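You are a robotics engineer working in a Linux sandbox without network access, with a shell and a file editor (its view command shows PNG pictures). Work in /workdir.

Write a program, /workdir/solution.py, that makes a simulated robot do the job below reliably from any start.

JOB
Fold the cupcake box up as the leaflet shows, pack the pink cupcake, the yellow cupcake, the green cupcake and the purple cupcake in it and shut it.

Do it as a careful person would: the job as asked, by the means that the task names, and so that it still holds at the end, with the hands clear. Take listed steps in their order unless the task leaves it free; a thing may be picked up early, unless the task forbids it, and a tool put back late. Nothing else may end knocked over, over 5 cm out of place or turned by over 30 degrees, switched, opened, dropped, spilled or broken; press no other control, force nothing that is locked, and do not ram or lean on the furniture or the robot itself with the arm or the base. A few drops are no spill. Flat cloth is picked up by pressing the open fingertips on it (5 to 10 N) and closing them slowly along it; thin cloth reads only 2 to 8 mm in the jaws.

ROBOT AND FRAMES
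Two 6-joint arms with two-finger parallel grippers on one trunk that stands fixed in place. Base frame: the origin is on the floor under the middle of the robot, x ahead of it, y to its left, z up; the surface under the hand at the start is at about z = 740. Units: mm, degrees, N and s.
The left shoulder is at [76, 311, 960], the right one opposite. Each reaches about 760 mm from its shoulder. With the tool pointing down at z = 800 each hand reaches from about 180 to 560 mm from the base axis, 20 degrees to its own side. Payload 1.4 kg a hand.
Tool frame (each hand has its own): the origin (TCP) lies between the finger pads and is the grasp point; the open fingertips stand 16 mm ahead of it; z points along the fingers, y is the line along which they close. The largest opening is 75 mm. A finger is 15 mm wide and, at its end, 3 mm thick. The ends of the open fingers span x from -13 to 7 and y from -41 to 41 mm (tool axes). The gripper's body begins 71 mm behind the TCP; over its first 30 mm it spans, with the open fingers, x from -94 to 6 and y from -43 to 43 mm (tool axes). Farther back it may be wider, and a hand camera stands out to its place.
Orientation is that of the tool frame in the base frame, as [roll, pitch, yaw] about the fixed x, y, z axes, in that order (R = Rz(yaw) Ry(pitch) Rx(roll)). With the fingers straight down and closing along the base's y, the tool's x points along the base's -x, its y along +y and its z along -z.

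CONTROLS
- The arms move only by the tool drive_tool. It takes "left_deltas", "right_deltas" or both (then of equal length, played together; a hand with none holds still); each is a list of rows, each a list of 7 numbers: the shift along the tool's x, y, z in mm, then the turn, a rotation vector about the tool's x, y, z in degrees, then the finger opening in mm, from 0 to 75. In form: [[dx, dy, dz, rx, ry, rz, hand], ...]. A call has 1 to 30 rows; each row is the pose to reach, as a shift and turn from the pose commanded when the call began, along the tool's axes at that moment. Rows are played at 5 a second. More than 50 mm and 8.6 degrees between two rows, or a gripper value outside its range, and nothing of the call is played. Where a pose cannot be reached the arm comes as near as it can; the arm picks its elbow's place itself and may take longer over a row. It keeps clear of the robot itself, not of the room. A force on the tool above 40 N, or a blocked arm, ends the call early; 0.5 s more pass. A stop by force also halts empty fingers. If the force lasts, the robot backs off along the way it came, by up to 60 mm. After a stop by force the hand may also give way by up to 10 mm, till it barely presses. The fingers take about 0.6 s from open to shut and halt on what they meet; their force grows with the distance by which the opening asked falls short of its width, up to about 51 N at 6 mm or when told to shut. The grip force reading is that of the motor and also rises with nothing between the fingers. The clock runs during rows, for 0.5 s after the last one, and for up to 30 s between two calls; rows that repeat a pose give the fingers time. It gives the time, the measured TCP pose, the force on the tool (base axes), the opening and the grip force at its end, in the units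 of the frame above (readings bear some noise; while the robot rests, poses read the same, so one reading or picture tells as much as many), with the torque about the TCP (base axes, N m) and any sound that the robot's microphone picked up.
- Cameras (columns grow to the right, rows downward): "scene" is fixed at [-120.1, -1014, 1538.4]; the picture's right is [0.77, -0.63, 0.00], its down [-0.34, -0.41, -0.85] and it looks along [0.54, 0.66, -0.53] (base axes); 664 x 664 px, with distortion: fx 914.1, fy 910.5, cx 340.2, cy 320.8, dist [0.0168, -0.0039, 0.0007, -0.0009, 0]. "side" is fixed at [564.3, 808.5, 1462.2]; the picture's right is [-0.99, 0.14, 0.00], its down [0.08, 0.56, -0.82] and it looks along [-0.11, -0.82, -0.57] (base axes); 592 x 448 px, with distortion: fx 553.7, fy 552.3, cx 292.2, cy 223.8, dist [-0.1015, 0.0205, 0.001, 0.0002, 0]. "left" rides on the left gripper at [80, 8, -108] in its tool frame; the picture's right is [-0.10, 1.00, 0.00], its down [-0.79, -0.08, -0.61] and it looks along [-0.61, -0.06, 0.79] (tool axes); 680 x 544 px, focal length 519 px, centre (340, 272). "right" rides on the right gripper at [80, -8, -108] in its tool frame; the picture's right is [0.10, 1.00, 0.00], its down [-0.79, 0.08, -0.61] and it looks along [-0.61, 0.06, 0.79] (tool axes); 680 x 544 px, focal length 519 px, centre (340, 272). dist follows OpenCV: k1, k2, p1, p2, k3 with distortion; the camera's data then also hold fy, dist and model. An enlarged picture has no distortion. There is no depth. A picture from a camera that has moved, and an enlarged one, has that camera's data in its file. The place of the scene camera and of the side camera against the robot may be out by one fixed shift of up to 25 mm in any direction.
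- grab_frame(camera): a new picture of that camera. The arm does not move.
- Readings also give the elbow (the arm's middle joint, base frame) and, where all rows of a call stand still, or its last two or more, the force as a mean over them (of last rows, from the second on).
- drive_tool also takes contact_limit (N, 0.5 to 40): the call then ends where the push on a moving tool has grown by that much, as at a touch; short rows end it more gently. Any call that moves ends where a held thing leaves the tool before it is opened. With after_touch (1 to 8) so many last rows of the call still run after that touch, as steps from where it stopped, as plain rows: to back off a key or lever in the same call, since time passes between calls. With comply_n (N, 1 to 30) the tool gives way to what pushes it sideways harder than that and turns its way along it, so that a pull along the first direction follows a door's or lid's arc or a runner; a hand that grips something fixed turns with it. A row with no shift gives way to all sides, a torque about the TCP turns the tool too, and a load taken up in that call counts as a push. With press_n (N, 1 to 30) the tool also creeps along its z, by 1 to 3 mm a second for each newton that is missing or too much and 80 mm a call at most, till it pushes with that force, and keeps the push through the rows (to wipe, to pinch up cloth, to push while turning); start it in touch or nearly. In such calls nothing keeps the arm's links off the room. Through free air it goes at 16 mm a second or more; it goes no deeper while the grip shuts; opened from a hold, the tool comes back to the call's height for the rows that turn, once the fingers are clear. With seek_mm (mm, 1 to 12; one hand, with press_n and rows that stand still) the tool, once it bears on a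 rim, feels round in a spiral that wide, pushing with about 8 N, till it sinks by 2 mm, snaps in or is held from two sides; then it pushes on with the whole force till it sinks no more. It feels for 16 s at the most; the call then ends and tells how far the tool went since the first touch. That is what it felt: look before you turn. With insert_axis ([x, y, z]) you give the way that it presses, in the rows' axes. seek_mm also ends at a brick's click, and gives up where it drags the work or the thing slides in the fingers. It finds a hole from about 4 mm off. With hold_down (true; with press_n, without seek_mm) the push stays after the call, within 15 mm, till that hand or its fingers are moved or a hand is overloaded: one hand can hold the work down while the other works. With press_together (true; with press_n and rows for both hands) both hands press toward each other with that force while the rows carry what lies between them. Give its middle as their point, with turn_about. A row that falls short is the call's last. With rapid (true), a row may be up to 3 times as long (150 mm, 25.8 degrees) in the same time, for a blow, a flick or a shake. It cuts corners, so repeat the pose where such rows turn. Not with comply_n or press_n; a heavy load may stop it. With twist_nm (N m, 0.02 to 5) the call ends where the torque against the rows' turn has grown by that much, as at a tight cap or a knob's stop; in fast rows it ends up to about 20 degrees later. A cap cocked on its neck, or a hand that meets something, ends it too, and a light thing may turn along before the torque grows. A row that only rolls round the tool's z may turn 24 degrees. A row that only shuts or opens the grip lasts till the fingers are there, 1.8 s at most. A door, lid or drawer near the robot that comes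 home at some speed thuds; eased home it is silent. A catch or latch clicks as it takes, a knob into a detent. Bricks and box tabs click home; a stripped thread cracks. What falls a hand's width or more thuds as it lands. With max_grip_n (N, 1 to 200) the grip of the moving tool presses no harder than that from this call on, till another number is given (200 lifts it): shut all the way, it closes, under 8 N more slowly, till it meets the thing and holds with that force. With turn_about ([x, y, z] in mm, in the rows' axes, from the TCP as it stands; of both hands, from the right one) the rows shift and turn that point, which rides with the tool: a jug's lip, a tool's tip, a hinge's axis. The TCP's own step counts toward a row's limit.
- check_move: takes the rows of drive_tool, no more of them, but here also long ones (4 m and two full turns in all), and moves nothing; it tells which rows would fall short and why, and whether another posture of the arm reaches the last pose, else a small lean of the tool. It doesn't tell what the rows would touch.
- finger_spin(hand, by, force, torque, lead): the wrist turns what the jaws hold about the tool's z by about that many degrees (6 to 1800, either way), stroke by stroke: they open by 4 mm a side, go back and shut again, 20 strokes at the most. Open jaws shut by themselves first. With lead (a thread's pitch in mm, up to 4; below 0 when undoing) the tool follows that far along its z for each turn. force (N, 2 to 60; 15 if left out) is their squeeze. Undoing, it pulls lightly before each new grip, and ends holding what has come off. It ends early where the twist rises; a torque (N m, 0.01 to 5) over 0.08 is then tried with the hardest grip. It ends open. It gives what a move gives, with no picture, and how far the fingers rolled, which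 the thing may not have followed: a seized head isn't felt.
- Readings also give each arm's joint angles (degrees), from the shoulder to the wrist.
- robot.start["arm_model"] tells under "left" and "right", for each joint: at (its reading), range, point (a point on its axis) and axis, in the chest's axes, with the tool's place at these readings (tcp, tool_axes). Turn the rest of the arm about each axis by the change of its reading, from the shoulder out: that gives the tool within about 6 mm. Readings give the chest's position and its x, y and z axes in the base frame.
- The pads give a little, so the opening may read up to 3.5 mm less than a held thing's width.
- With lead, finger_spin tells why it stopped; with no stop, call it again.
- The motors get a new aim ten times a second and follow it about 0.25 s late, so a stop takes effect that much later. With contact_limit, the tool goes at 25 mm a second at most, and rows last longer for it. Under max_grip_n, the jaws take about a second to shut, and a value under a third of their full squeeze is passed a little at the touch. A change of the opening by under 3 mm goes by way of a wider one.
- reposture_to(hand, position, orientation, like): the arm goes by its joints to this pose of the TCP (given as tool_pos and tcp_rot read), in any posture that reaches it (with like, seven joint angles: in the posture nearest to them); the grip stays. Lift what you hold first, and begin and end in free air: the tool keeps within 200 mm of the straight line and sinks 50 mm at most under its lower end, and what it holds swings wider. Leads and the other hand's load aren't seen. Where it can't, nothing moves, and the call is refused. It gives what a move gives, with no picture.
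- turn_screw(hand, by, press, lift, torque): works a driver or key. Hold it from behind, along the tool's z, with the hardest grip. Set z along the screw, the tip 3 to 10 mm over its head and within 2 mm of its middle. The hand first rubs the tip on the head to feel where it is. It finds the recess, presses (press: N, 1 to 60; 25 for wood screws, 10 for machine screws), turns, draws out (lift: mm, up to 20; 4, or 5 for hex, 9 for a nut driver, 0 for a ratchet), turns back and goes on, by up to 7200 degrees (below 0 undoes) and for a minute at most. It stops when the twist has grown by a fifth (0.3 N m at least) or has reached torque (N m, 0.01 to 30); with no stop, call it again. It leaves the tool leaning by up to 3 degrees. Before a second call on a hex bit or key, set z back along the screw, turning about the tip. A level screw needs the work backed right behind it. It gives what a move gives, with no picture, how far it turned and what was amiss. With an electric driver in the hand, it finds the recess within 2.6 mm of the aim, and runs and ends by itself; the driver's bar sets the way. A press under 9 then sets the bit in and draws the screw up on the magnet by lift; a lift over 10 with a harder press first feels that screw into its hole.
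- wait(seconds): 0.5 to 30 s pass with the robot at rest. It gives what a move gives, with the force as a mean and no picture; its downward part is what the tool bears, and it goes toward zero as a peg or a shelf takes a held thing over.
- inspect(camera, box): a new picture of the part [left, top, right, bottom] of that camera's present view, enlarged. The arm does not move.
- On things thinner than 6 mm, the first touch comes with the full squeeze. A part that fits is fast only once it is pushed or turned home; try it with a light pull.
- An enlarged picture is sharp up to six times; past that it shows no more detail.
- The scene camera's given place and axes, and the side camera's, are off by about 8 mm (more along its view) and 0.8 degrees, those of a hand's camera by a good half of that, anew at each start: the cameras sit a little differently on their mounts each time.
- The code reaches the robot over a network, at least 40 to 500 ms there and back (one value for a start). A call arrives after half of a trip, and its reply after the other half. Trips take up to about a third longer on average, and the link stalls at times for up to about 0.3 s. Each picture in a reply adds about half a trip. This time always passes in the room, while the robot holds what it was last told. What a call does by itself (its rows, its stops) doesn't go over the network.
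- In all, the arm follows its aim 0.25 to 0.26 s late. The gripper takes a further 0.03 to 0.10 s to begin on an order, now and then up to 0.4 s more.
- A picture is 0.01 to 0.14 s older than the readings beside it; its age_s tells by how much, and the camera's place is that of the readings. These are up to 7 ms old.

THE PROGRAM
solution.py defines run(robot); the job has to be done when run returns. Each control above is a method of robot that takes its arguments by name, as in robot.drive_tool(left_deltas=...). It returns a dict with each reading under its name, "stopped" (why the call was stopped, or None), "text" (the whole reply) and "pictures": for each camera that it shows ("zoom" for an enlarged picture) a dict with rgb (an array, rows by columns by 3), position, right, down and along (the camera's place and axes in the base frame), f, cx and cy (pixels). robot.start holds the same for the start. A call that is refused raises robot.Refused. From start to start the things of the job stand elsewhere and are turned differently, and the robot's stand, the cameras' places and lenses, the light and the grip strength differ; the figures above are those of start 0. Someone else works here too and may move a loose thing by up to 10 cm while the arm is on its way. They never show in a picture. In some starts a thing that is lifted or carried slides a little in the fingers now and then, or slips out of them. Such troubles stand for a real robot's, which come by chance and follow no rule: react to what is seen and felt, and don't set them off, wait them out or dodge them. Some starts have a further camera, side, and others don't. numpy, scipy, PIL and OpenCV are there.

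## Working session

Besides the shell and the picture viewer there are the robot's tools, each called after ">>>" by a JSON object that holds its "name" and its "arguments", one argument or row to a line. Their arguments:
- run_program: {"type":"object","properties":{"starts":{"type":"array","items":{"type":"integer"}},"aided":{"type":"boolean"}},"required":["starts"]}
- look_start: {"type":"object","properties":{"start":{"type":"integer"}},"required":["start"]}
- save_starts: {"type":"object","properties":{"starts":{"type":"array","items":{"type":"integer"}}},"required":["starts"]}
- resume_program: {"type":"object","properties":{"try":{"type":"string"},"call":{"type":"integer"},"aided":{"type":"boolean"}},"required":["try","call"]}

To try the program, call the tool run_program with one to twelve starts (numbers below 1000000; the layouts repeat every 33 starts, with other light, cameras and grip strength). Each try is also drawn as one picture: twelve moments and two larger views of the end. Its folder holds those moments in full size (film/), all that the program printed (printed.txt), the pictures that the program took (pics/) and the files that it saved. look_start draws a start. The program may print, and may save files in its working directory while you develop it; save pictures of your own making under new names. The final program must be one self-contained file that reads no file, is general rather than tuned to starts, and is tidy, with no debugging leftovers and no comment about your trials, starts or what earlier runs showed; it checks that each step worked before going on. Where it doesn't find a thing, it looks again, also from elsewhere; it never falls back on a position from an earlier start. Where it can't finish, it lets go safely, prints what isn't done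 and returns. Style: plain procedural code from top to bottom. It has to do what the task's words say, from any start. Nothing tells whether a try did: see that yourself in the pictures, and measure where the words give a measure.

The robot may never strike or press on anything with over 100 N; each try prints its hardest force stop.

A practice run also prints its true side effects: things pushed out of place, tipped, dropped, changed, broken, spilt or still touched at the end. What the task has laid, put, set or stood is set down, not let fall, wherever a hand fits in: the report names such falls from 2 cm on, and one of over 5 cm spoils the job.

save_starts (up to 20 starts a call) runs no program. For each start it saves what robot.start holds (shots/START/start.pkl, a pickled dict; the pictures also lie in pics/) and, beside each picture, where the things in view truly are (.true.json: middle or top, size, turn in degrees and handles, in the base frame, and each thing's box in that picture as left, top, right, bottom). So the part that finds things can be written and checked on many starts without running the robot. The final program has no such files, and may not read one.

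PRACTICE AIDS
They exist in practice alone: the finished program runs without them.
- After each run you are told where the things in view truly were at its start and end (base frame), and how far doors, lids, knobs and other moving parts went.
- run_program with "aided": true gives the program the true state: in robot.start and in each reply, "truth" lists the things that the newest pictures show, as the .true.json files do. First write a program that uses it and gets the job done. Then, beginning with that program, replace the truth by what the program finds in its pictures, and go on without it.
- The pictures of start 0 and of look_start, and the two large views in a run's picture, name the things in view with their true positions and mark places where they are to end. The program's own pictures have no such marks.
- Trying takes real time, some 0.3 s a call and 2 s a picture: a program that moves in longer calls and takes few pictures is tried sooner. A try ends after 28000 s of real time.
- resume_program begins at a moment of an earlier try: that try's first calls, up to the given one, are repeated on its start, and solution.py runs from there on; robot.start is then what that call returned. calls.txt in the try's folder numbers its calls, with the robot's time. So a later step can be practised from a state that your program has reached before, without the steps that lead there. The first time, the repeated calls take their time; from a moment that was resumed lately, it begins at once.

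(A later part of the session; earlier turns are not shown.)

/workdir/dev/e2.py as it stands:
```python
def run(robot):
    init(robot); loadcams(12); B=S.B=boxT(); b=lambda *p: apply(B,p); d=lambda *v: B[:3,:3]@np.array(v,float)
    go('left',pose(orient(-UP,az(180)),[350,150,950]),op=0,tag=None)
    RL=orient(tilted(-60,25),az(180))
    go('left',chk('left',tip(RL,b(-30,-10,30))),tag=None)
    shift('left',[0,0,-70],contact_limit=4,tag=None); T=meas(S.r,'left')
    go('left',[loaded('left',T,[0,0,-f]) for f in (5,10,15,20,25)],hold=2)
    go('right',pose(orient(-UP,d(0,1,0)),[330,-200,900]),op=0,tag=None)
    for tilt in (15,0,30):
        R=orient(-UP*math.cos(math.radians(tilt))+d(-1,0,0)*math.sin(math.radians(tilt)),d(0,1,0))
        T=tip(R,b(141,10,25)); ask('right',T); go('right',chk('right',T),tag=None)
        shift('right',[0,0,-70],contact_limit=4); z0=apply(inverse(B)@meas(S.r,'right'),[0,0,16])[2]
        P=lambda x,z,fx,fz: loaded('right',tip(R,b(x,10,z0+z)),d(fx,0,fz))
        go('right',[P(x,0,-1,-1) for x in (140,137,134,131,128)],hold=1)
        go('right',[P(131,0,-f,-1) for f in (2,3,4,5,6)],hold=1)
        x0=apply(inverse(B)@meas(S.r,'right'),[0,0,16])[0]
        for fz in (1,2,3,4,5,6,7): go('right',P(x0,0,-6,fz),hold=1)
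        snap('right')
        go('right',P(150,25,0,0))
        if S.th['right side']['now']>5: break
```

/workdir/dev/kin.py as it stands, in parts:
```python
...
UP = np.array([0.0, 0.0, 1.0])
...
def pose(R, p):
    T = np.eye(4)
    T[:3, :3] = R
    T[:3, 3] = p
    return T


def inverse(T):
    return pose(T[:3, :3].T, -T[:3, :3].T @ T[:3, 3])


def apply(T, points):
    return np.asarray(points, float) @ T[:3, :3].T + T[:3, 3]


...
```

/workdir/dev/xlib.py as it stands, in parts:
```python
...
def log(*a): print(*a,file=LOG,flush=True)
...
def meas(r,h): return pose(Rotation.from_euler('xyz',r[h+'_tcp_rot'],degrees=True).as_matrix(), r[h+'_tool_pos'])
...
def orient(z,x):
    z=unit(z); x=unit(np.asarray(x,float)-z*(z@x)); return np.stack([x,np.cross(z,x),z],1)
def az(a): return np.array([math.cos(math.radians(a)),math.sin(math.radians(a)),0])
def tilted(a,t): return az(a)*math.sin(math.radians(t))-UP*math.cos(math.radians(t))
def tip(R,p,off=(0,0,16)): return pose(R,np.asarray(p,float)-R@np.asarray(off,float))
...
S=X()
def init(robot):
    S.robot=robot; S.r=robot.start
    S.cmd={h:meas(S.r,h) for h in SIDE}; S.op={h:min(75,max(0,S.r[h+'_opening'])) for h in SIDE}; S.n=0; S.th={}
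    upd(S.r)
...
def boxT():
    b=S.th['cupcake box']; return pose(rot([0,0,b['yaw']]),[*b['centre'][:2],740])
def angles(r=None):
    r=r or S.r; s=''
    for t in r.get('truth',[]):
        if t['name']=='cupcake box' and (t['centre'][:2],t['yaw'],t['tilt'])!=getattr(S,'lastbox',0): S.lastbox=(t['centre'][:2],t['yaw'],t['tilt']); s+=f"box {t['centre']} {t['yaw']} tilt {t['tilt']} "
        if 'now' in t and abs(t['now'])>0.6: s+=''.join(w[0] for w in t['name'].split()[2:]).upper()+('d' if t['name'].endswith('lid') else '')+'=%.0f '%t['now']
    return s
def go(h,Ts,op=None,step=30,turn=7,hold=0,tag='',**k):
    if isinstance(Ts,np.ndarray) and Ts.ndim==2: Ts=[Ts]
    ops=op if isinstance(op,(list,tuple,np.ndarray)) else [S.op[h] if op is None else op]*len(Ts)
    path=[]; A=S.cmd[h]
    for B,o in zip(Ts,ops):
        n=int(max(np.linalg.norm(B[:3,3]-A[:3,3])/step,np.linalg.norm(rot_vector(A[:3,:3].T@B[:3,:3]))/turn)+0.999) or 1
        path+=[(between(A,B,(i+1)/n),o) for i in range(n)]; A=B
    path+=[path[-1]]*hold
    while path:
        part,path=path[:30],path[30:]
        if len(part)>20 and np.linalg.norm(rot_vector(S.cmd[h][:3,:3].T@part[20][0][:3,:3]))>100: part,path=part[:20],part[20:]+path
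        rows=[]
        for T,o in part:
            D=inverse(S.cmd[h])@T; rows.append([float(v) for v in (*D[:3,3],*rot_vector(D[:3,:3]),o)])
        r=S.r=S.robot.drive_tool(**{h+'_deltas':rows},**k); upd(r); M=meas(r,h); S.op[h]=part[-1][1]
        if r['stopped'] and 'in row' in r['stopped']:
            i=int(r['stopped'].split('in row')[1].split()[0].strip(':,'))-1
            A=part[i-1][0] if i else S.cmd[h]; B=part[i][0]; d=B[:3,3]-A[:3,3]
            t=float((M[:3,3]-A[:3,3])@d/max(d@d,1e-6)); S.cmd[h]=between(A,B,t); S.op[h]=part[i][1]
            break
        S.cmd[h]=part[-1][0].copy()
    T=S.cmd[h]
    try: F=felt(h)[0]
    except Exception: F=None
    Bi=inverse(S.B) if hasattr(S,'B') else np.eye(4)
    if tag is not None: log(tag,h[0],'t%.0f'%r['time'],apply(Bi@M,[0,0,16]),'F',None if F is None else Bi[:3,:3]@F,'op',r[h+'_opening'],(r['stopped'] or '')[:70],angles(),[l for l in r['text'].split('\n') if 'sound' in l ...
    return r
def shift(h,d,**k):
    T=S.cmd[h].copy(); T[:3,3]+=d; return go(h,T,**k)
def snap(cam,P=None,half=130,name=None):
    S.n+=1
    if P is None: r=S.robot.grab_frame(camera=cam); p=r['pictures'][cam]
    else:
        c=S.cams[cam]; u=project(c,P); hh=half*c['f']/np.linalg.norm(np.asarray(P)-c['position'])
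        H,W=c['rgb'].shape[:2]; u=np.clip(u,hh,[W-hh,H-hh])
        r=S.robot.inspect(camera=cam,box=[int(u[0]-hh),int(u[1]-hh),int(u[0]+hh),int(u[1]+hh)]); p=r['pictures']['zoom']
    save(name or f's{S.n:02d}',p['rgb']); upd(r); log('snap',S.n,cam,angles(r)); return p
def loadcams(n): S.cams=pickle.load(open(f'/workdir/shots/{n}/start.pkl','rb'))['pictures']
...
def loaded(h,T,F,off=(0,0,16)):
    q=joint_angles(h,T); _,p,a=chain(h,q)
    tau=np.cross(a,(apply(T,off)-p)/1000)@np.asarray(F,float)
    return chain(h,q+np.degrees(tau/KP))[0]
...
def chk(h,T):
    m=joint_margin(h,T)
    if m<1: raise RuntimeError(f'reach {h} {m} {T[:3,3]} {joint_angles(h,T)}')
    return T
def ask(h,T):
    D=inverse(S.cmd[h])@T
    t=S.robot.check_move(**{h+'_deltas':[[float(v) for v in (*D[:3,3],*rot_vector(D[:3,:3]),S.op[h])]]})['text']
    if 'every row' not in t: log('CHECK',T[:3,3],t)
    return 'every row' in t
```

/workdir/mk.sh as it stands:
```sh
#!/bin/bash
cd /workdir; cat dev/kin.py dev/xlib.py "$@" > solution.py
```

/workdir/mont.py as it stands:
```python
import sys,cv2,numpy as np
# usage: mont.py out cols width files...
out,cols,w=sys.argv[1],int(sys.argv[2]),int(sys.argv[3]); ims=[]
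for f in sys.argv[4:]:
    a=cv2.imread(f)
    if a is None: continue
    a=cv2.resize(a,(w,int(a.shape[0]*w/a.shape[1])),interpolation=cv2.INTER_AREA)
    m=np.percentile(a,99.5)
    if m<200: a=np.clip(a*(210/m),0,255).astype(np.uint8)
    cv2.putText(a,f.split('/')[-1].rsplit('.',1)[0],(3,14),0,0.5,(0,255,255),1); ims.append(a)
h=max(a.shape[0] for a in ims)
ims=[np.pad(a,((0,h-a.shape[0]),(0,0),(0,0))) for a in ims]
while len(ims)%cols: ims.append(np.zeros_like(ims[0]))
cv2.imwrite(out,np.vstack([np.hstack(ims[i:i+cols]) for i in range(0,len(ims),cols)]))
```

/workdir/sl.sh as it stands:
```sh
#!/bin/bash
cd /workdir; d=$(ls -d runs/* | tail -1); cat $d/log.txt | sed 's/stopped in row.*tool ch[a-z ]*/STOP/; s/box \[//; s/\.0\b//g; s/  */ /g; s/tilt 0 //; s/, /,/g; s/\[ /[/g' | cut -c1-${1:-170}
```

View /workdir/runs/010_start12/film.png

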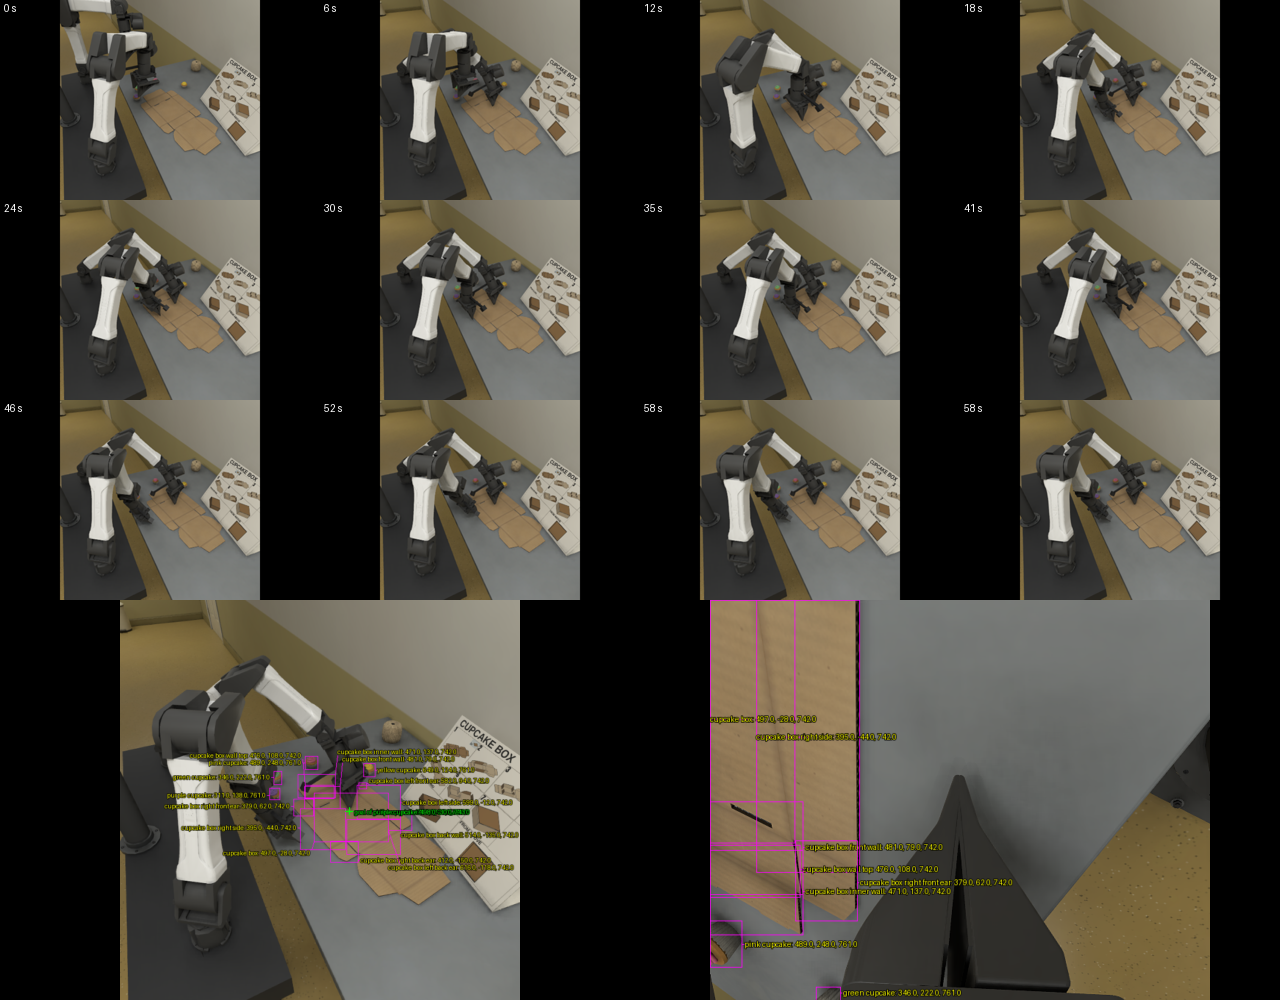

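```bash
cd /workdir; python3 - <<'EOF'
s=open('/workdir/dev/xlib.py').read()
s=s.replace("    T=S.cmd[h]\n","""    T=S.cmd[h]
    o='left' if h=='right' else 'right'
    odd=[l for l in r['text'].split('\\n') if not l.startswith(('left_','right_','time','chest')) and 'joints allow' not in l and 'changed by as much' not in l]
    if odd: log('   ODD',odd)
    if getattr(S,'both',0) and tag is not None: log('      other',apply(inverse(S.B)@meas(r,o),[0,0,16]),S.B[:3,:3].T@r[o+'_wrist_force'],'own',S.B[:3,:3].T@r[h+'_wrist_force'])
    pickle.dump((S.cmd,S.op,S.th,getattr(S,'B',None)),open('st_%.1f.pkl'%r['time'],'wb'))
""")
s+='''
def resume(robot,tr):
    init(robot); S.cmd,S.op,th,S.B=pickle.load(open('/workdir/runs/%s/st_%.1f.pkl'%(tr,robot.start['time']),'rb')); th.update(S.th); S.th=th
'''
open('/workdir/dev/xlib.py','w').write(s)
s=open('/workdir/dev/e2.py').read()
s=s.replace("for tilt in (15,0,30):","S.both=1\n    for tilt in (15,):").replace("go('right',[P(131,0,-f,-1) for f in (2,3,4,5,6)],hold=1)","for f in (2,3,4,5,6): go('right',P(131,0,-f,-1),hold=1)\n        return")
open('/workdir/dev/e2.py','w').write(s)
EOF
./mk.sh dev/e2.py
```

```text
(no output)
```

>>> {"name": "run_program", "arguments": {
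  "starts": [12],
  "aided": true
}}

```text
start 12: the program ran to its end; ended at 23 s after 14 calls; force stops 0; side effects: cake box is still touched; picture: runs/011_start12/film.png
truly, at the start (base frame, mm): cupcake box middle [460.0, -31.0, 741.0], turned -169.0 degrees; pink cupcake middle [489.0, 248.0, 761.0], turned -169.0 degrees; cupcake box inside top [460.0, -33.0, 743.0], turned -169.0 degrees; yellow cupcake middle [649.0, 124.0, 761.0], turned 170.0 degrees; green cupcake middle [346.0, 222.0, 761.0], turned 104.0 degrees; purple cupcake middle [311.0, 138.0, 761.0], turned -167.0 degrees; cupcake box right side middle [359.0, -50.0, 741.0], turned to -0.0 degrees (shut 90.0, open 0.0); cupcake box right front ear middle [339.0, 55.0, 741.0], turned to -0.0 degrees (shut 90.0, open 0.0); cupcake box right back ear middle [379.0, -156.0, 741.0], turned to 0.0 degrees (shut 90.0, open 0.0); cupcake box front wall middle [440.0, 75.0, 741.0], turned to -0.0 degrees (shut 90.0, open 0.0); cupcake box wall top middle [434.0, 105.0, 741.0], turned to -0.0 degrees (shut 90.0, open 0.0); cupcake box inner wall middle [428.0, 134.0, 741.0], turned to -0.0 degrees (shut 90.0, open 0.0); cupcake box back wall middle [480.0, -137.0, 741.0], turned to -0.0 degrees (shut 90.0, open 0.0); cupcake box right lid wing middle [409.0, -259.0, 741.0], turned to 0.0 degrees (shut 90.0, open 0.0); cupcake box left side middle [561.0, -12.0, 741.0], turned to -0.0 degrees (shut 90.0, open 0.0); cupcake box left front ear middle [541.0, 94.0, 741.0], turned to -0.0 degrees (shut 90.0, open 0.0)
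truly, at the end (base frame, mm): cupcake box middle [472.0, -31.0, 741.0], turned -167.0 degrees; pink cupcake middle [489.0, 248.0, 761.0], turned -169.0 degrees; cupcake box inside top [472.0, -33.0, 743.0], turned -167.0 degrees; yellow cupcake middle [649.0, 124.0, 761.0], turned 170.0 degrees; green cupcake middle [346.0, 222.0, 761.0], turned 104.0 degrees; purple cupcake middle [311.0, 138.0, 761.0], turned -167.0 degrees; cupcake box right side middle [371.0, -54.0, 741.0], turned to -0.0 degrees (shut 90.0, open 0.0); cupcake box left side middle [573.0, -9.0, 742.0], turned to 0.0 degrees (shut 90.0, open 0.0); cupcake box front wall middle [448.0, 74.0, 742.0], turned to 0.0 degrees (shut 90.0, open 0.0); cupcake box right back ear middle [395.0, -159.0, 742.0], turned to 0.1 degrees (shut 90.0, open 0.0); cupcake box right front ear middle [348.0, 51.0, 742.0], turned to 0.0 degrees (shut 90.0, open 0.0); cupcake box left front ear middle [549.0, 96.0, 742.0], turned to 0.0 degrees (shut 90.0, open 0.0); cupcake box back wall middle [496.0, -137.0, 741.0], turned to 0.0 degrees (shut 90.0, open 0.0); cupcake box wall top middle [442.0, 104.0, 742.0], turned to -0.0 degrees (shut 90.0, open 0.0); cupcake box left back ear middle [596.0, -114.0, 742.0], turned to 0.0 degrees (shut 90.0, open 0.0); cupcake box inner wall middle [435.0, 132.0, 742.0], turned to -0.0 degrees (shut 90.0, open 0.0)
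truly, parts that move: cupcake box right side turns from 90 (shut) to 0 (open) degrees: -0 at the start, -0 to -0 on the way, -0 at the end; cupcake box right front ear turns from 90 (shut) to 0 (open) degrees: -0 at the start, -0 to -0 on the way, 0 at the end; cupcake box right back ear turns from 90 (shut) to 0 (open) degrees: 0 at the start, 0 to 0.1 on the way, 0.1 at the end; cupcake box front wall turns from 90 (shut) to 0 (open) degrees: -0 at the start, -0 to -0 on the way, 0 at the end; cupcake box wall top turns from 90 (shut) to 0 (open) degrees: -0 at the start, -0 to -0 on the way, -0 at the end; cupcake box inner wall turns from 90 (shut) to 0 (open) degrees: -0 at the start, -0 to -0 on the way, -0 at the end; cupcake box back wall turns from 90 (shut) to 0 (open) degrees: -0 at the start, -0 to -0 on the way, 0 at the end; cupcake box right lid wing turns from 90 (shut) to 0 (open) degrees: 0 at the start, 0 to 0 on the way, 0 at the end
```

```bash
cd /workdir; ./sl.sh 400
```

```text
 l t9 [-28.6 -17.2 -5. ] F [0.4 0.1 -24.1] op 0 461,-32,741] -169 
 other [-33.3 -8.7 1.6] [-1.3 -0.3 1.6] own [-0.5 -0.7 1.3]
 r t16 [139.6 10.1 7. ] F [0.4 0.1 0.6] op 0.1 STOP[461,-33,741] -169 
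 other [-33.5 -9. 1.4] [-2. 1.5 0.7] own [2.9 -0.2 1.5]
 r t18 [131.1 9.4 6.9] F [-1.6 0.3 -1.7] op 0.1 
 other [-33.7 -9.2 1.4] [-1.4 1.6 1.1] own [1.6 0.5 0.9]
 r t19 [130.5 9.2 7.1] F [-2.1 0.2 -1. ] op 0.1 461,-32,741] -169 
 other [-33.7 -9.2 1.4] [-1.1 0.1 1.1] own [2.8 0.2 0.9]
 r t20 [130. 9.5 7.3] F [-2.9 0.1 -0.9] op 0.1 
 other [-36. -9. 1.5] [-1.5 0.3 2. ] own [2.4 0.4 -0.4]
 r t21 [125.5 8.1 8.1] F [-2.9 0. -0.3] op 0.1 466,-32,741] -168 
 other [-37.3 -9. 1.6] [-0.2 1.1 1.1] own [1.2 1. 0. ]
 r t22 [115.8 5.7 11.6] F [-2.3 -0.2 0.1] op 0.1 472,-31,741] -167 
 other [-37.2 -9. 1.6] [-1.9 1.3 0.2] own [1. -1.1 -1.5]
 r t23 [98.3 -0.4 18.1] F [0.1 0. 1.5] op 0.1 
```

```bash
cd /workdir; python3 - <<'EOF'
s=open('/workdir/dev/xlib.py').read()
s=s.replace("        r=S.r=S.robot.drive_tool(**{h+'_deltas':rows},**k)","        kk=dict(k); hh=getattr(S,'holding',None)\n        if hh and hh!=h: kk[hh+'_deltas']=[[0,0,0,0,0,0,float(S.op[hh])]]*len(rows)\n        r=S.r=S.robot.drive_tool(**{h+'_deltas':rows},**kk)")
open('/workdir/dev/xlib.py','w').write(s)
EOF
cat > dev/e2.py <<'EOF'
def run(robot):
    init(robot); loadcams(12); B=S.B=boxT(); b=lambda *p: apply(B,p); d=lambda *v: B[:3,:3]@np.array(v,float)
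    go('left',pose(orient(-UP,az(180)),[350,150,950]),op=0,tag=None)
    RL=orient(tilted(-60,25),az(180))
    go('left',chk('left',tip(RL,b(-40,-30,30))),tag=None)
    shift('left',[0,0,-70],contact_limit=4,tag=None); T=meas(S.r,'left')
    go('left',[loaded('left',T,[0,0,-f]) for f in (5,10,15,20,25)],hold=2); S.holding='left'
    go('right',pose(orient(-UP,d(0,1,0)),[330,-200,900]),op=0,tag=None)
    for tilt in (15,):
        R=orient(-UP*math.cos(math.radians(tilt))+d(-1,0,0)*math.sin(math.radians(tilt)),d(0,1,0))
        T=tip(R,b(141,0,25)); ask('right',T); go('right',chk('right',T),tag=None)
        S.both=1
        shift('right',[0,0,-70],contact_limit=4); z0=apply(inverse(B)@meas(S.r,'right'),[0,0,16])[2]
        P=lambda x,z,fx,fz: loaded('right',tip(R,b(x,0,z0+z)),d(fx,0,fz))
        go('right',[P(x,0,-1,-1) for x in (140,137,134,131,128)],hold=1)
        go('right',[P(131,0,-f,-1) for f in (2,3,4,5,6)],hold=1); S.both=0
        x0=apply(inverse(B)@meas(S.r,'right'),[0,0,16])[0]
        for fz in (1,2,3,4,5,6,7):
            go('right',P(x0,0,-6,fz),hold=1)
            if S.th['right side']['now']>5: break
        snap('right')
        if S.th['right side']['now']<5: return
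        for a in range(20,130,10):
            c,s=math.cos(math.radians(a)),math.sin(math.radians(a)); r=x0-76.5
            go('right',P(76.5+r*c,r*s,-4*c-2*s,-4*s+2*c),hold=1)
        snap('right')
EOF
./mk.sh dev/e2.py
```

```text
(no output)
```

>>> {"name": "run_program", "arguments": {
  "starts": [12],
  "aided": true
}}

```text
start 12: the program ran to its end; ended at 26 s after 18 calls; force stops 0; side effects: cake box is still touched; picture: runs/012_start12/film.png
truly, at the start (base frame, mm): cupcake box middle [460.0, -31.0, 741.0], turned -169.0 degrees; pink cupcake middle [489.0, 248.0, 761.0], turned -169.0 degrees; cupcake box inside top [460.0, -33.0, 743.0], turned -169.0 degrees; yellow cupcake middle [649.0, 124.0, 761.0], turned 170.0 degrees; green cupcake middle [346.0, 222.0, 761.0], turned 104.0 degrees; purple cupcake middle [311.0, 138.0, 761.0], turned -167.0 degrees; cupcake box right side middle [359.0, -50.0, 741.0], turned to -0.0 degrees (shut 90.0, open 0.0); cupcake box right front ear middle [339.0, 55.0, 741.0], turned to -0.0 degrees (shut 90.0, open 0.0); cupcake box right back ear middle [379.0, -156.0, 741.0], turned to 0.0 degrees (shut 90.0, open 0.0); cupcake box front wall middle [440.0, 75.0, 741.0], turned to -0.0 degrees (shut 90.0, open 0.0); cupcake box wall top middle [434.0, 105.0, 741.0], turned to -0.0 degrees (shut 90.0, open 0.0); cupcake box inner wall middle [428.0, 134.0, 741.0], turned to -0.0 degrees (shut 90.0, open 0.0); cupcake box back wall middle [480.0, -137.0, 741.0], turned to -0.0 degrees (shut 90.0, open 0.0); cupcake box right lid wing middle [409.0, -259.0, 741.0], turned to 0.0 degrees (shut 90.0, open 0.0); cupcake box left side middle [561.0, -12.0, 741.0], turned to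 -0.0 degrees (shut 90.0, open 0.0); cupcake box left front ear middle [541.0, 94.0, 741.0], turned to -0.0 degrees (shut 90.0, open 0.0)
truly, at the end (base frame, mm): cupcake box middle [474.0, -32.0, 741.0], turned -166.0 degrees; pink cupcake middle [489.0, 248.0, 761.0], turned -169.0 degrees; cupcake box inside top [475.0, -33.0, 743.0], turned -166.0 degrees; yellow cupcake middle [649.0, 124.0, 761.0], turned 170.0 degrees; green cupcake middle [346.0, 222.0, 761.0], turned 104.0 degrees; purple cupcake middle [311.0, 138.0, 761.0], turned -167.0 degrees; cupcake box right side middle [374.0, -56.0, 741.0], turned to 0.0 degrees (shut 90.0, open 0.0); cupcake box front wall middle [448.0, 74.0, 742.0], turned to 0.0 degrees (shut 90.0, open 0.0); cupcake box left side middle [574.0, -7.0, 742.0], turned to 0.0 degrees (shut 90.0, open 0.0); cupcake box left front ear middle [548.0, 98.0, 742.0], turned to 0.0 degrees (shut 90.0, open 0.0); cupcake box wall top middle [441.0, 103.0, 742.0], turned to -0.0 degrees (shut 90.0, open 0.0); cupcake box right front ear middle [348.0, 48.0, 742.0], turned to 0.0 degrees (shut 90.0, open 0.0); cupcake box right back ear middle [400.0, -161.0, 742.0], turned to 0.0 degrees (shut 90.0, open 0.0); cupcake box inner wall middle [434.0, 131.0, 742.0], turned to -0.0 degrees (shut 90.0, open 0.0); cupcake box back wall middle [500.0, -137.0, 741.0], turned to 0.0 degrees (shut 90.0, open 0.0); cupcake box left back ear middle [600.0, -111.0, 742.0], turned to 0.0 degrees (shut 90.0, open 0.0)
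truly, parts that move: cupcake box right side turns from 90 (shut) to 0 (open) degrees: -0 at the start, -0 to -0 on the way, 0 at the end; cupcake box right front ear turns from 90 (shut) to 0 (open) degrees: -0 at the start, -0 to -0 on the way, 0 at the end; cupcake box right back ear turns from 90 (shut) to 0 (open) degrees: 0 at the start, 0 to 0 on the way, 0 at the end; cupcake box front wall turns from 90 (shut) to 0 (open) degrees: -0 at the start, -0 to -0 on the way, 0 at the end; cupcake box wall top turns from 90 (shut) to 0 (open) degrees: -0 at the start, -0 to -0 on the way, -0 at the end; cupcake box inner wall turns from 90 (shut) to 0 (open) degrees: -0 at the start, -0 to -0 on the way, -0 at the end; cupcake box back wall turns from 90 (shut) to 0 (open) degrees: -0 at the start, -0 to -0 on the way, 0 at the end; cupcake box right lid wing turns from 90 (shut) to 0 (open) degrees: 0 at the start, 0 to 0 on the way, 0 at the end
```

```bash
cd /workdir; ./sl.sh 300
```

```text
 l t8 [-38.2 -37.9 -4.7] F [0.3 0.2 -24.1] op 0 461,-32,741] -169 
 other [-42.7 -29. 2.2] [-1. -0. -0.2] own [0.1 -1.2 0.6]
 r t16 [142.5 1.4 7. ] F [-0. 0.1 0. ] op 0.1 STOP[461,-33,742] -169 
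 other [-42.8 -29.9 1.5] [-0.4 1.1 0.2] own [2.6 -0.6 0.8]
 r t17 [130.9 -0.6 6.8] F [-1.4 0.2 -1.5] op 0.1 
 other [-47.2 -29.6 1.6] [-1.7 1. 0.5] own [0.5 0.8 -0.6]
 r t19 [101.2 -8.5 16.8] F [-0.8 -0.1 1.2] op 0.1 474,-32,742] -166 
 r t20 [65.1 -8. 27.6] F [-1.4 -0.1 -0.8] op 0.1 
 r t21 [63.9 -6.8 29.1] F [-1.9 -0.4 -0.7] op 0.1 
 r t22 [61.4 -6.3 30.8] F [-1.5 -0.6 0. ] op 0.1 
 r t23 [59.3 -6.4 32. ] F [-1. -0.8 0.9] op 0.1 
 r t24 [57.7 -6.4 33.7] F [-0.8 -0.9 1.4] op 0.1 
 r t25 [54.9 -5.8 36.6] F [-0.5 -1.1 1.5] op 0.1 
 r t26 [53.2 -7.2 40. ] F [-0.9 -0.8 1.3] op 0.1 
snap 1 right 
```

```bash
cd /workdir; python3 - <<'EOF'
s=open('/workdir/dev/e2.py').read()
s=s.replace("""    go('left',[loaded('left',T,[0,0,-f]) for f in (5,10,15,20,25)],hold=2); S.holding='left'\n""","    TL=T\n")
s=s.replace("""        P=lambda""","""        go('left',[loaded('left',TL,[0,0,-f]) for f in (5,10,15,20,25)],hold=2)
        P=lambda""")
open('/workdir/dev/e2.py','w').write(s)
EOF
./mk.sh dev/e2.py
```

```text
(no output)
```

>>> {"name": "run_program", "arguments": {
  "starts": [12],
  "aided": true
}}

```text
start 12: the program ran to its end; ended at 26 s after 18 calls; force stops 0; side effects: cake box is still touched; cake box right side is still touched; picture: runs/013_start12/film.png
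truly, at the start (base frame, mm): cupcake box middle [460.0, -31.0, 741.0], turned -169.0 degrees; pink cupcake middle [489.0, 248.0, 761.0], turned -169.0 degrees; cupcake box inside top [460.0, -33.0, 743.0], turned -169.0 degrees; yellow cupcake middle [649.0, 124.0, 761.0], turned 170.0 degrees; green cupcake middle [346.0, 222.0, 761.0], turned 104.0 degrees; purple cupcake middle [311.0, 138.0, 761.0], turned -167.0 degrees; cupcake box right side middle [359.0, -50.0, 741.0], turned to -0.0 degrees (shut 90.0, open 0.0); cupcake box right front ear middle [339.0, 55.0, 741.0], turned to -0.0 degrees (shut 90.0, open 0.0); cupcake box right back ear middle [379.0, -156.0, 741.0], turned to 0.0 degrees (shut 90.0, open 0.0); cupcake box front wall middle [440.0, 75.0, 741.0], turned to -0.0 degrees (shut 90.0, open 0.0); cupcake box wall top middle [434.0, 105.0, 741.0], turned to -0.0 degrees (shut 90.0, open 0.0); cupcake box inner wall middle [428.0, 134.0, 741.0], turned to -0.0 degrees (shut 90.0, open 0.0); cupcake box back wall middle [480.0, -137.0, 741.0], turned to -0.0 degrees (shut 90.0, open 0.0); cupcake box right lid wing middle [409.0, -259.0, 741.0], turned to 0.0 degrees (shut 90.0, open 0.0); cupcake box left side middle [561.0, -12.0, 741.0], turned to -0.0 degrees (shut 90.0, open 0.0); cupcake box left front ear middle [541.0, 94.0, 741.0], turned to -0.0 degrees (shut 90.0, open 0.0)
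truly, at the end (base frame, mm): cupcake box middle [461.0, -31.0, 741.0], turned -169.0 degrees; pink cupcake middle [489.0, 248.0, 761.0], turned -169.0 degrees; cupcake box inside top [462.0, -33.0, 743.0], turned -169.0 degrees; yellow cupcake middle [649.0, 124.0, 761.0], turned 170.0 degrees; green cupcake middle [346.0, 222.0, 761.0], turned 104.0 degrees; purple cupcake middle [311.0, 138.0, 761.0], turned -167.0 degrees; cupcake box right side middle [360.0, -51.0, 743.0], turned to 4.2 degrees (shut 90.0, open 0.0); cupcake box left side middle [563.0, -12.0, 741.0], turned to 0.0 degrees (shut 90.0, open 0.0); cupcake box front wall middle [441.0, 75.0, 741.0], turned to 0.0 degrees (shut 90.0, open 0.0); cupcake box left front ear middle [542.0, 94.0, 742.0], turned to 0.0 degrees (shut 90.0, open 0.0); cupcake box right back ear middle [381.0, -157.0, 743.0], turned to 0.0 degrees (shut 90.0, open 0.0); cupcake box wall top middle [435.0, 104.0, 742.0], turned to -0.0 degrees (shut 90.0, open 0.0); cupcake box right front ear middle [340.0, 55.0, 743.0], turned to 0.0 degrees (shut 90.0, open 0.0); cupcake box inner wall middle [429.0, 133.0, 742.0], turned to -0.0 degrees (shut 90.0, open 0.0); cupcake box back wall middle [482.0, -138.0, 741.0], turned to 0.0 degrees (shut 90.0, open 0.0); cupcake box left back ear middle [583.0, -117.0, 741.0], turned to 0.0 degrees (shut 90.0, open 0.0)
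truly, parts that move: cupcake box right side turns from 90 (shut) to 0 (open) degrees: -0 at the start, -0 to 4.2 on the way, 4.2 at the end; cupcake box right front ear turns from 90 (shut) to 0 (open) degrees: -0 at the start, -0 to -0 on the way, 0 at the end; cupcake box right back ear turns from 90 (shut) to 0 (open) degrees: 0 at the start, 0 to 0 on the way, 0 at the end; cupcake box front wall turns from 90 (shut) to 0 (open) degrees: -0 at the start, -0 to -0 on the way, 0 at the end; cupcake box wall top turns from 90 (shut) to 0 (open) degrees: -0 at the start, -0 to -0 on the way, -0 at the end; cupcake box inner wall turns from 90 (shut) to 0 (open) degrees: -0 at the start, -0 to -0 on the way, -0 at the end; cupcake box back wall turns from 90 (shut) to 0 (open) degrees: -0 at the start, -0 to -0 on the way, 0 at the end; cupcake box right lid wing turns from 90 (shut) to 0 (open) degrees: 0 at the start, 0 to 0 on the way, 0 at the end
```

```bash
cd /workdir; ./sl.sh 300
```

```text
 other [-41.1 -30. 2.1] [-0.8 -0. -0.8] own [1.1 -0.4 1. ]
 r t14 [140.3 -0.9 7.1] F [0.3 0.1 0.2] op 0.2 STOP[460,-31,741] -169 
 other [140.2 -0.7 7.1] [-0.9 0.1 0.3] own [0.9 -0.5 24.7]
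 l t16 [-37.9 -37.8 -4.8] F [0.4 0.1 -24.2] op 0 
 other [-37.9 -37.8 -4.8] [0.9 0.2 23.8] own [2.5 0. 0.8]
 r t17 [131.1 -0.1 6.8] F [-1.5 0.2 -1.6] op 0.2 
 other [-38. -37.7 -4.8] [1.3 -1. 24.6] own [5.1 0.4 0.2]
 r t19 [129.7 1. 7.9] F [-5.8 -0.1 -1.1] op 0.2 461,-31,741] -169 
 r t20 [129.4 1.1 8.2] F [-6. -0. 0.5] op 0.2 
 r t21 [129.1 1.2 8.7] F [-6.2 -0.1 1.2] op 0.2 RS=1 
 r t22 [128.8 1.3 9.4] F [-6.4 -0.1 1.7] op 0.2 RS=1 
 r t23 [128.7 1.4 9.7] F [-6.4 -0.2 2.5] op 0.2 RS=2 
 r t24 [128.3 1.4 10.3] F [-6.5 -0.3 3.1] op 0.2 RS=2 
 r t25 [127.7 2. 11.4] F [-6.6 -0.4 3.5] op 0.2 RS=3 
 r t26 [127.6 2.3 12.6] F [-6.9 -0.4 3.8] op 0.2 RS=4 
snap 1 right RS=4 
```

```bash
cd /workdir
cat > dev/e3.py <<'EOF'
def run(robot):
    resume(robot,'013_start12'); loadcams(12); B=S.B; b=lambda *p: apply(B,p); d=lambda *v: B[:3,:3]@np.array(v,float)
    R=orient(-UP*math.cos(math.radians(15))+d(-1,0,0)*math.sin(math.radians(15)),d(0,1,0)); z0=7.1; r=53
    P=lambda x,z,fx,fz: loaded('right',tip(R,b(x,0,z0+z)),d(fx,0,fz))
    for a in (15,20,25,30,40,50,60,70,80,90,100,110,120):
        c,s=math.cos(math.radians(a)),math.sin(math.radians(a)); fr=7 if a<60 else 4
        go('right',P(76.5+r*c,r*s,-fr*c-4.5*s,-fr*s+4.5*c),hold=1)
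        if a in (30,60,90): snap('right')
    snap('right')
EOF
./mk.sh dev/e3.py
```

```text
(no output)
```

>>> {"name": "resume_program", "arguments": {
  "try": "013_start12",
  "call": 17,
  "aided": true
}}

```text
start 12: the program ran to its end; ended at 39 s after 17 calls; force stops 0; side effects: cake box is still touched; picture: runs/014_start12/film.png
truly, at the start (base frame, mm): cupcake box middle [460.0, -31.0, 741.0], turned -169.0 degrees; pink cupcake middle [489.0, 248.0, 761.0], turned -169.0 degrees; cupcake box inside top [460.0, -33.0, 743.0], turned -169.0 degrees; yellow cupcake middle [649.0, 124.0, 761.0], turned 170.0 degrees; green cupcake middle [346.0, 222.0, 761.0], turned 104.0 degrees; purple cupcake middle [311.0, 138.0, 761.0], turned -167.0 degrees; cupcake box right side middle [359.0, -50.0, 741.0], turned to -0.0 degrees (shut 90.0, open 0.0); cupcake box right front ear middle [339.0, 55.0, 741.0], turned to -0.0 degrees (shut 90.0, open 0.0); cupcake box right back ear middle [379.0, -156.0, 741.0], turned to 0.0 degrees (shut 90.0, open 0.0); cupcake box front wall middle [440.0, 75.0, 741.0], turned to -0.0 degrees (shut 90.0, open 0.0); cupcake box wall top middle [434.0, 105.0, 741.0], turned to -0.0 degrees (shut 90.0, open 0.0); cupcake box inner wall middle [428.0, 134.0, 741.0], turned to -0.0 degrees (shut 90.0, open 0.0); cupcake box back wall middle [480.0, -137.0, 741.0], turned to -0.0 degrees (shut 90.0, open 0.0); cupcake box right lid wing middle [409.0, -259.0, 741.0], turned to 0.0 degrees (shut 90.0, open 0.0); cupcake box left side middle [561.0, -12.0, 741.0], turned to -0.0 degrees (shut 90.0, open 0.0); cupcake box left front ear middle [541.0, 94.0, 741.0], turned to -0.0 degrees (shut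 90.0, open 0.0)
truly, at the end (base frame, mm): cupcake box middle [462.0, -32.0, 741.0], turned -169.0 degrees; pink cupcake middle [489.0, 248.0, 761.0], turned -169.0 degrees; cupcake box inside top [462.0, -33.0, 743.0], turned -169.0 degrees; yellow cupcake middle [649.0, 124.0, 761.0], turned 170.0 degrees; green cupcake middle [346.0, 222.0, 761.0], turned 104.0 degrees; purple cupcake middle [311.0, 138.0, 761.0], turned -167.0 degrees; cupcake box right side middle [361.0, -52.0, 741.0], turned to 0.0 degrees (shut 90.0, open 0.0); cupcake box left side middle [563.0, -12.0, 741.0], turned to 0.0 degrees (shut 90.0, open 0.0); cupcake box front wall middle [441.0, 75.0, 741.0], turned to 0.0 degrees (shut 90.0, open 0.0); cupcake box left front ear middle [542.0, 94.0, 742.0], turned to 0.0 degrees (shut 90.0, open 0.0); cupcake box wall top middle [435.0, 104.0, 742.0], turned to -0.0 degrees (shut 90.0, open 0.0); cupcake box right back ear middle [382.0, -157.0, 741.0], turned to 0.0 degrees (shut 90.0, open 0.0); cupcake box back wall middle [483.0, -138.0, 741.0], turned to 0.0 degrees (shut 90.0, open 0.0); cupcake box right front ear middle [340.0, 54.0, 742.0], turned to 0.0 degrees (shut 90.0, open 0.0); cupcake box inner wall middle [429.0, 133.0, 742.0], turned to -0.0 degrees (shut 90.0, open 0.0); cupcake box left back ear middle [584.0, -117.0, 742.0], turned to 0.0 degrees (shut 90.0, open 0.0)
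truly, parts that move: cupcake box right side turns from 90 (shut) to 0 (open) degrees: -0 at the start, -0 to 9.7 on the way, 0 at the end; cupcake box right front ear turns from 90 (shut) to 0 (open) degrees: -0 at the start, -0 to -0 on the way, 0 at the end; cupcake box right back ear turns from 90 (shut) to 0 (open) degrees: 0 at the start, 0 to 0 on the way, 0 at the end; cupcake box front wall turns from 90 (shut) to 0 (open) degrees: -0 at the start, -0 to -0 on the way, 0 at the end; cupcake box wall top turns from 90 (shut) to 0 (open) degrees: -0 at the start, -0 to -0 on the way, -0 at the end; cupcake box inner wall turns from 90 (shut) to 0 (open) degrees: -0 at the start, -0 to -0 on the way, -0 at the end; cupcake box back wall turns from 90 (shut) to 0 (open) degrees: -0 at the start, -0 to -0 on the way, 0 at the end; cupcake box right lid wing turns from 90 (shut) to 0 (open) degrees: 0 at the start, 0 to 0 on the way, 0 at the end
```

```bash
cd /workdir; ./sl.sh 300; d=$(ls -d runs/* | tail -1); python3 mont.py pics/m.png 4 400 $d/s0[1-9].jpg
```

```text
 r t27 [126. 2.7 18.7] F [-6.6 -0.7 4.4] op 0.2 462,-32,741] -169 RS=10 
 r t28 [75.5 -14.8 45.7] F [1. 0.1 4.1] op 0.2 
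 r t29 [71.8 -16.6 55. ] F [0.3 0.4 1.5] op 0.2 
 r t30 [68.9 -15.4 58.3] F [0.5 0.2 1.5] op 0.2 
snap 1 right 
 r t31 [66.5 -14. 62.4] F [0.7 0. 1.1] op 0.2 
 r t32 [64.1 -12.6 66.4] F [0. 0.1 -0.2] op 0.2 
 r t33 [67.5 -9.9 68.9] F [-0.3 0.2 -0.7] op 0.2 
snap 2 right 
 r t34 [62.3 -8.4 68.6] F [-0.1 0.1 -0.4] op 0.2 
 r t35 [59. -7.7 66. ] F [-0. 0.1 -0.4] op 0.2 
 r t36 [56.6 -6.1 61.2] F [0.2 0.2 -0.1] op 0.2 
snap 3 right 
 r t37 [54.1 -4.6 55.9] F [-0. 0.1 -0.4] op 0.2 
 r t38 [52.9 -1.2 48.9] F [0.1 0. -0.4] op 0.2 
 r t39 [53.5 0.1 40.5] F [0. 0.1 -0.5] op 0.2 
snap 4 right 
```

```bash
cd /workdir
cat > dev/e3.py <<'EOF'
def run(robot):
    resume(robot,'013_start12'); loadcams(12); B=S.B; b=lambda *p: apply(B,p); d=lambda *v: B[:3,:3]@np.array(v,float)
    R=orient(-UP*math.cos(math.radians(15))+d(-1,0,0)*math.sin(math.radians(15)),d(0,1,0)); z0=7.1; r=53
    P=lambda x,z,fx,fz: loaded('right',tip(R,b(x,0,z0+z)),d(fx,0,fz))
    go('right',[P(130,0,-f,0) for f in (7,8,9,10,11)])
    for a in (2,5,10,15,20,25,30,35,40,50):
        c,s=math.cos(math.radians(a)),math.sin(math.radians(a)); fr=11; ft=min(4.5,a*.6+1)
        go('right',P(76.5+r*c,r*s,-fr*c-ft*s,-fr*s+ft*c),hold=1)
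        if a>10 and S.th['right side']['now']<3: return
    snap('right')
    go('right',[P(76.5+r*c,r*s,0,0),P(150,45,0,0)],hold=1)
    r=robot.wait(seconds=5); log(angles(r))
EOF
./mk.sh dev/e3.py; cat runs/013_start12/calls.txt | tr '\n' ';'
```

```text
1 1.4 s drive_tool;2 3.8 s drive_tool;3 6.2 s drive_tool;4 9.8 s drive_tool;5 9.8 s check_move;6 11.8 s drive_tool;7 13.7 s drive_tool;8 15.6 s drive_tool;9 17.4 s drive_tool;10 19.2 s drive_tool;11 20.2 s drive_tool;12 21.1 s drive_tool;13 22.1 s drive_tool;14 23.1 s drive_tool;15 24.1 s drive_tool;16 25.1 s drive_tool;17 26.0 s drive_tool;18 26.1 s grab_frame;
```

>>> {"name": "resume_program", "arguments": {
  "try": "013_start12",
  "call": 10,
  "aided": true
}}

```text
start 12: the program ran to its end; ended at 25 s after 5 calls; force stops 0; side effects: cake box is still touched; picture: runs/015_start12/film.png
truly, at the start (base frame, mm): cupcake box middle [460.0, -31.0, 741.0], turned -169.0 degrees; pink cupcake middle [489.0, 248.0, 761.0], turned -169.0 degrees; cupcake box inside top [460.0, -33.0, 743.0], turned -169.0 degrees; yellow cupcake middle [649.0, 124.0, 761.0], turned 170.0 degrees; green cupcake middle [346.0, 222.0, 761.0], turned 104.0 degrees; purple cupcake middle [311.0, 138.0, 761.0], turned -167.0 degrees; cupcake box right side middle [359.0, -50.0, 741.0], turned to -0.0 degrees (shut 90.0, open 0.0); cupcake box right front ear middle [339.0, 55.0, 741.0], turned to -0.0 degrees (shut 90.0, open 0.0); cupcake box right back ear middle [379.0, -156.0, 741.0], turned to 0.0 degrees (shut 90.0, open 0.0); cupcake box front wall middle [440.0, 75.0, 741.0], turned to -0.0 degrees (shut 90.0, open 0.0); cupcake box wall top middle [434.0, 105.0, 741.0], turned to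 -0.0 degrees (shut 90.0, open 0.0); cupcake box inner wall middle [428.0, 134.0, 741.0], turned to -0.0 degrees (shut 90.0, open 0.0); cupcake box back wall middle [480.0, -137.0, 741.0], turned to -0.0 degrees (shut 90.0, open 0.0); cupcake box right lid wing middle [409.0, -259.0, 741.0], turned to 0.0 degrees (shut 90.0, open 0.0); cupcake box left side middle [561.0, -12.0, 741.0], turned to -0.0 degrees (shut 90.0, open 0.0); cupcake box left front ear middle [541.0, 94.0, 741.0], turned to -0.0 degrees (shut 90.0, open 0.0)
truly, at the end (base frame, mm): cupcake box middle [471.0, -30.0, 741.0], turned -167.0 degrees; pink cupcake middle [489.0, 248.0, 761.0], turned -169.0 degrees; cupcake box inside top [471.0, -32.0, 743.0], turned -167.0 degrees; yellow cupcake middle [649.0, 124.0, 761.0], turned 170.0 degrees; green cupcake middle [346.0, 222.0, 761.0], turned 104.0 degrees; purple cupcake middle [311.0, 138.0, 761.0], turned -167.0 degrees; cupcake box right side middle [370.0, -54.0, 741.0], turned to 0.0 degrees (shut 90.0, open 0.0); cupcake box left side middle [571.0, -7.0, 742.0], turned to 0.2 degrees (shut 90.0, open 0.0); cupcake box front wall middle [446.0, 75.0, 742.0], turned to 0.4 degrees (shut 90.0, open 0.0); cupcake box left front ear middle [547.0, 98.0, 742.0], turned to 0.0 degrees (shut 90.0, open 0.0); cupcake box wall top middle [439.0, 104.0, 742.0], turned to -0.0 degrees (shut 90.0, open 0.0); cupcake box right front ear middle [346.0, 51.0, 742.0], turned to 0.0 degrees (shut 90.0, open 0.0); cupcake box inner wall middle [433.0, 133.0, 742.0], turned to -0.0 degrees (shut 90.0, open 0.0); cupcake box right back ear middle [395.0, -159.0, 742.0], turned to 0.0 degrees (shut 90.0, open 0.0); cupcake box back wall middle [495.0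, -136.0, 741.0], turned to 0.0 degrees (shut 90.0, open 0.0); cupcake box left back ear middle [595.0, -112.0, 742.0], turned to 0.2 degrees (shut 90.0, open 0.0)
truly, parts that move: cupcake box right side turns from 90 (shut) to 0 (open) degrees: -0 at the start, -0 to 10.1 on the way, 0 at the end; cupcake box right front ear turns from 90 (shut) to 0 (open) degrees: -0 at the start, -0 to -0 on the way, 0 at the end; cupcake box right back ear turns from 90 (shut) to 0 (open) degrees: 0 at the start, 0 to 0 on the way, 0 at the end; cupcake box front wall turns from 90 (shut) to 0 (open) degrees: -0 at the start, -0 to 0.4 on the way, 0.4 at the end; cupcake box wall top turns from 90 (shut) to 0 (open) degrees: -0 at the start, -0 to -0 on the way, -0 at the end; cupcake box inner wall turns from 90 (shut) to 0 (open) degrees: -0 at the start, -0 to -0 on the way, -0 at the end; cupcake box back wall turns from 90 (shut) to 0 (open) degrees: -0 at the start, -0 to -0 on the way, 0 at the end; cupcake box right lid wing turns from 90 (shut) to 0 (open) degrees: 0 at the start, 0 to 0 on the way, 0 at the end
```

```bash
cd /workdir; ./sl.sh 300
```

```text
 r t21 [120.9 5.7 11.1] F [-9.3 -1.2 -0. ] op 0.2 467,-31,741] -168 RS=2 
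 r t22 [118.9 6.5 12.6] F [-9. -1.5 2.3] op 0.2 468,-31,741] -167 RS=4 
 r t23 [116.8 7.7 15.7] F [-8.5 -1.8 3.9] op 0.2 470,-30,741] -167 RS=6 
 r t24 [116.2 7.8 19.1] F [-8.5 -1.9 4.1] op 0.2 471,-30,741] -167 RS=10 
 r t25 [56.5 -21.9 57.5] F [-0.1 0.2 2.1] op 0.2 
```

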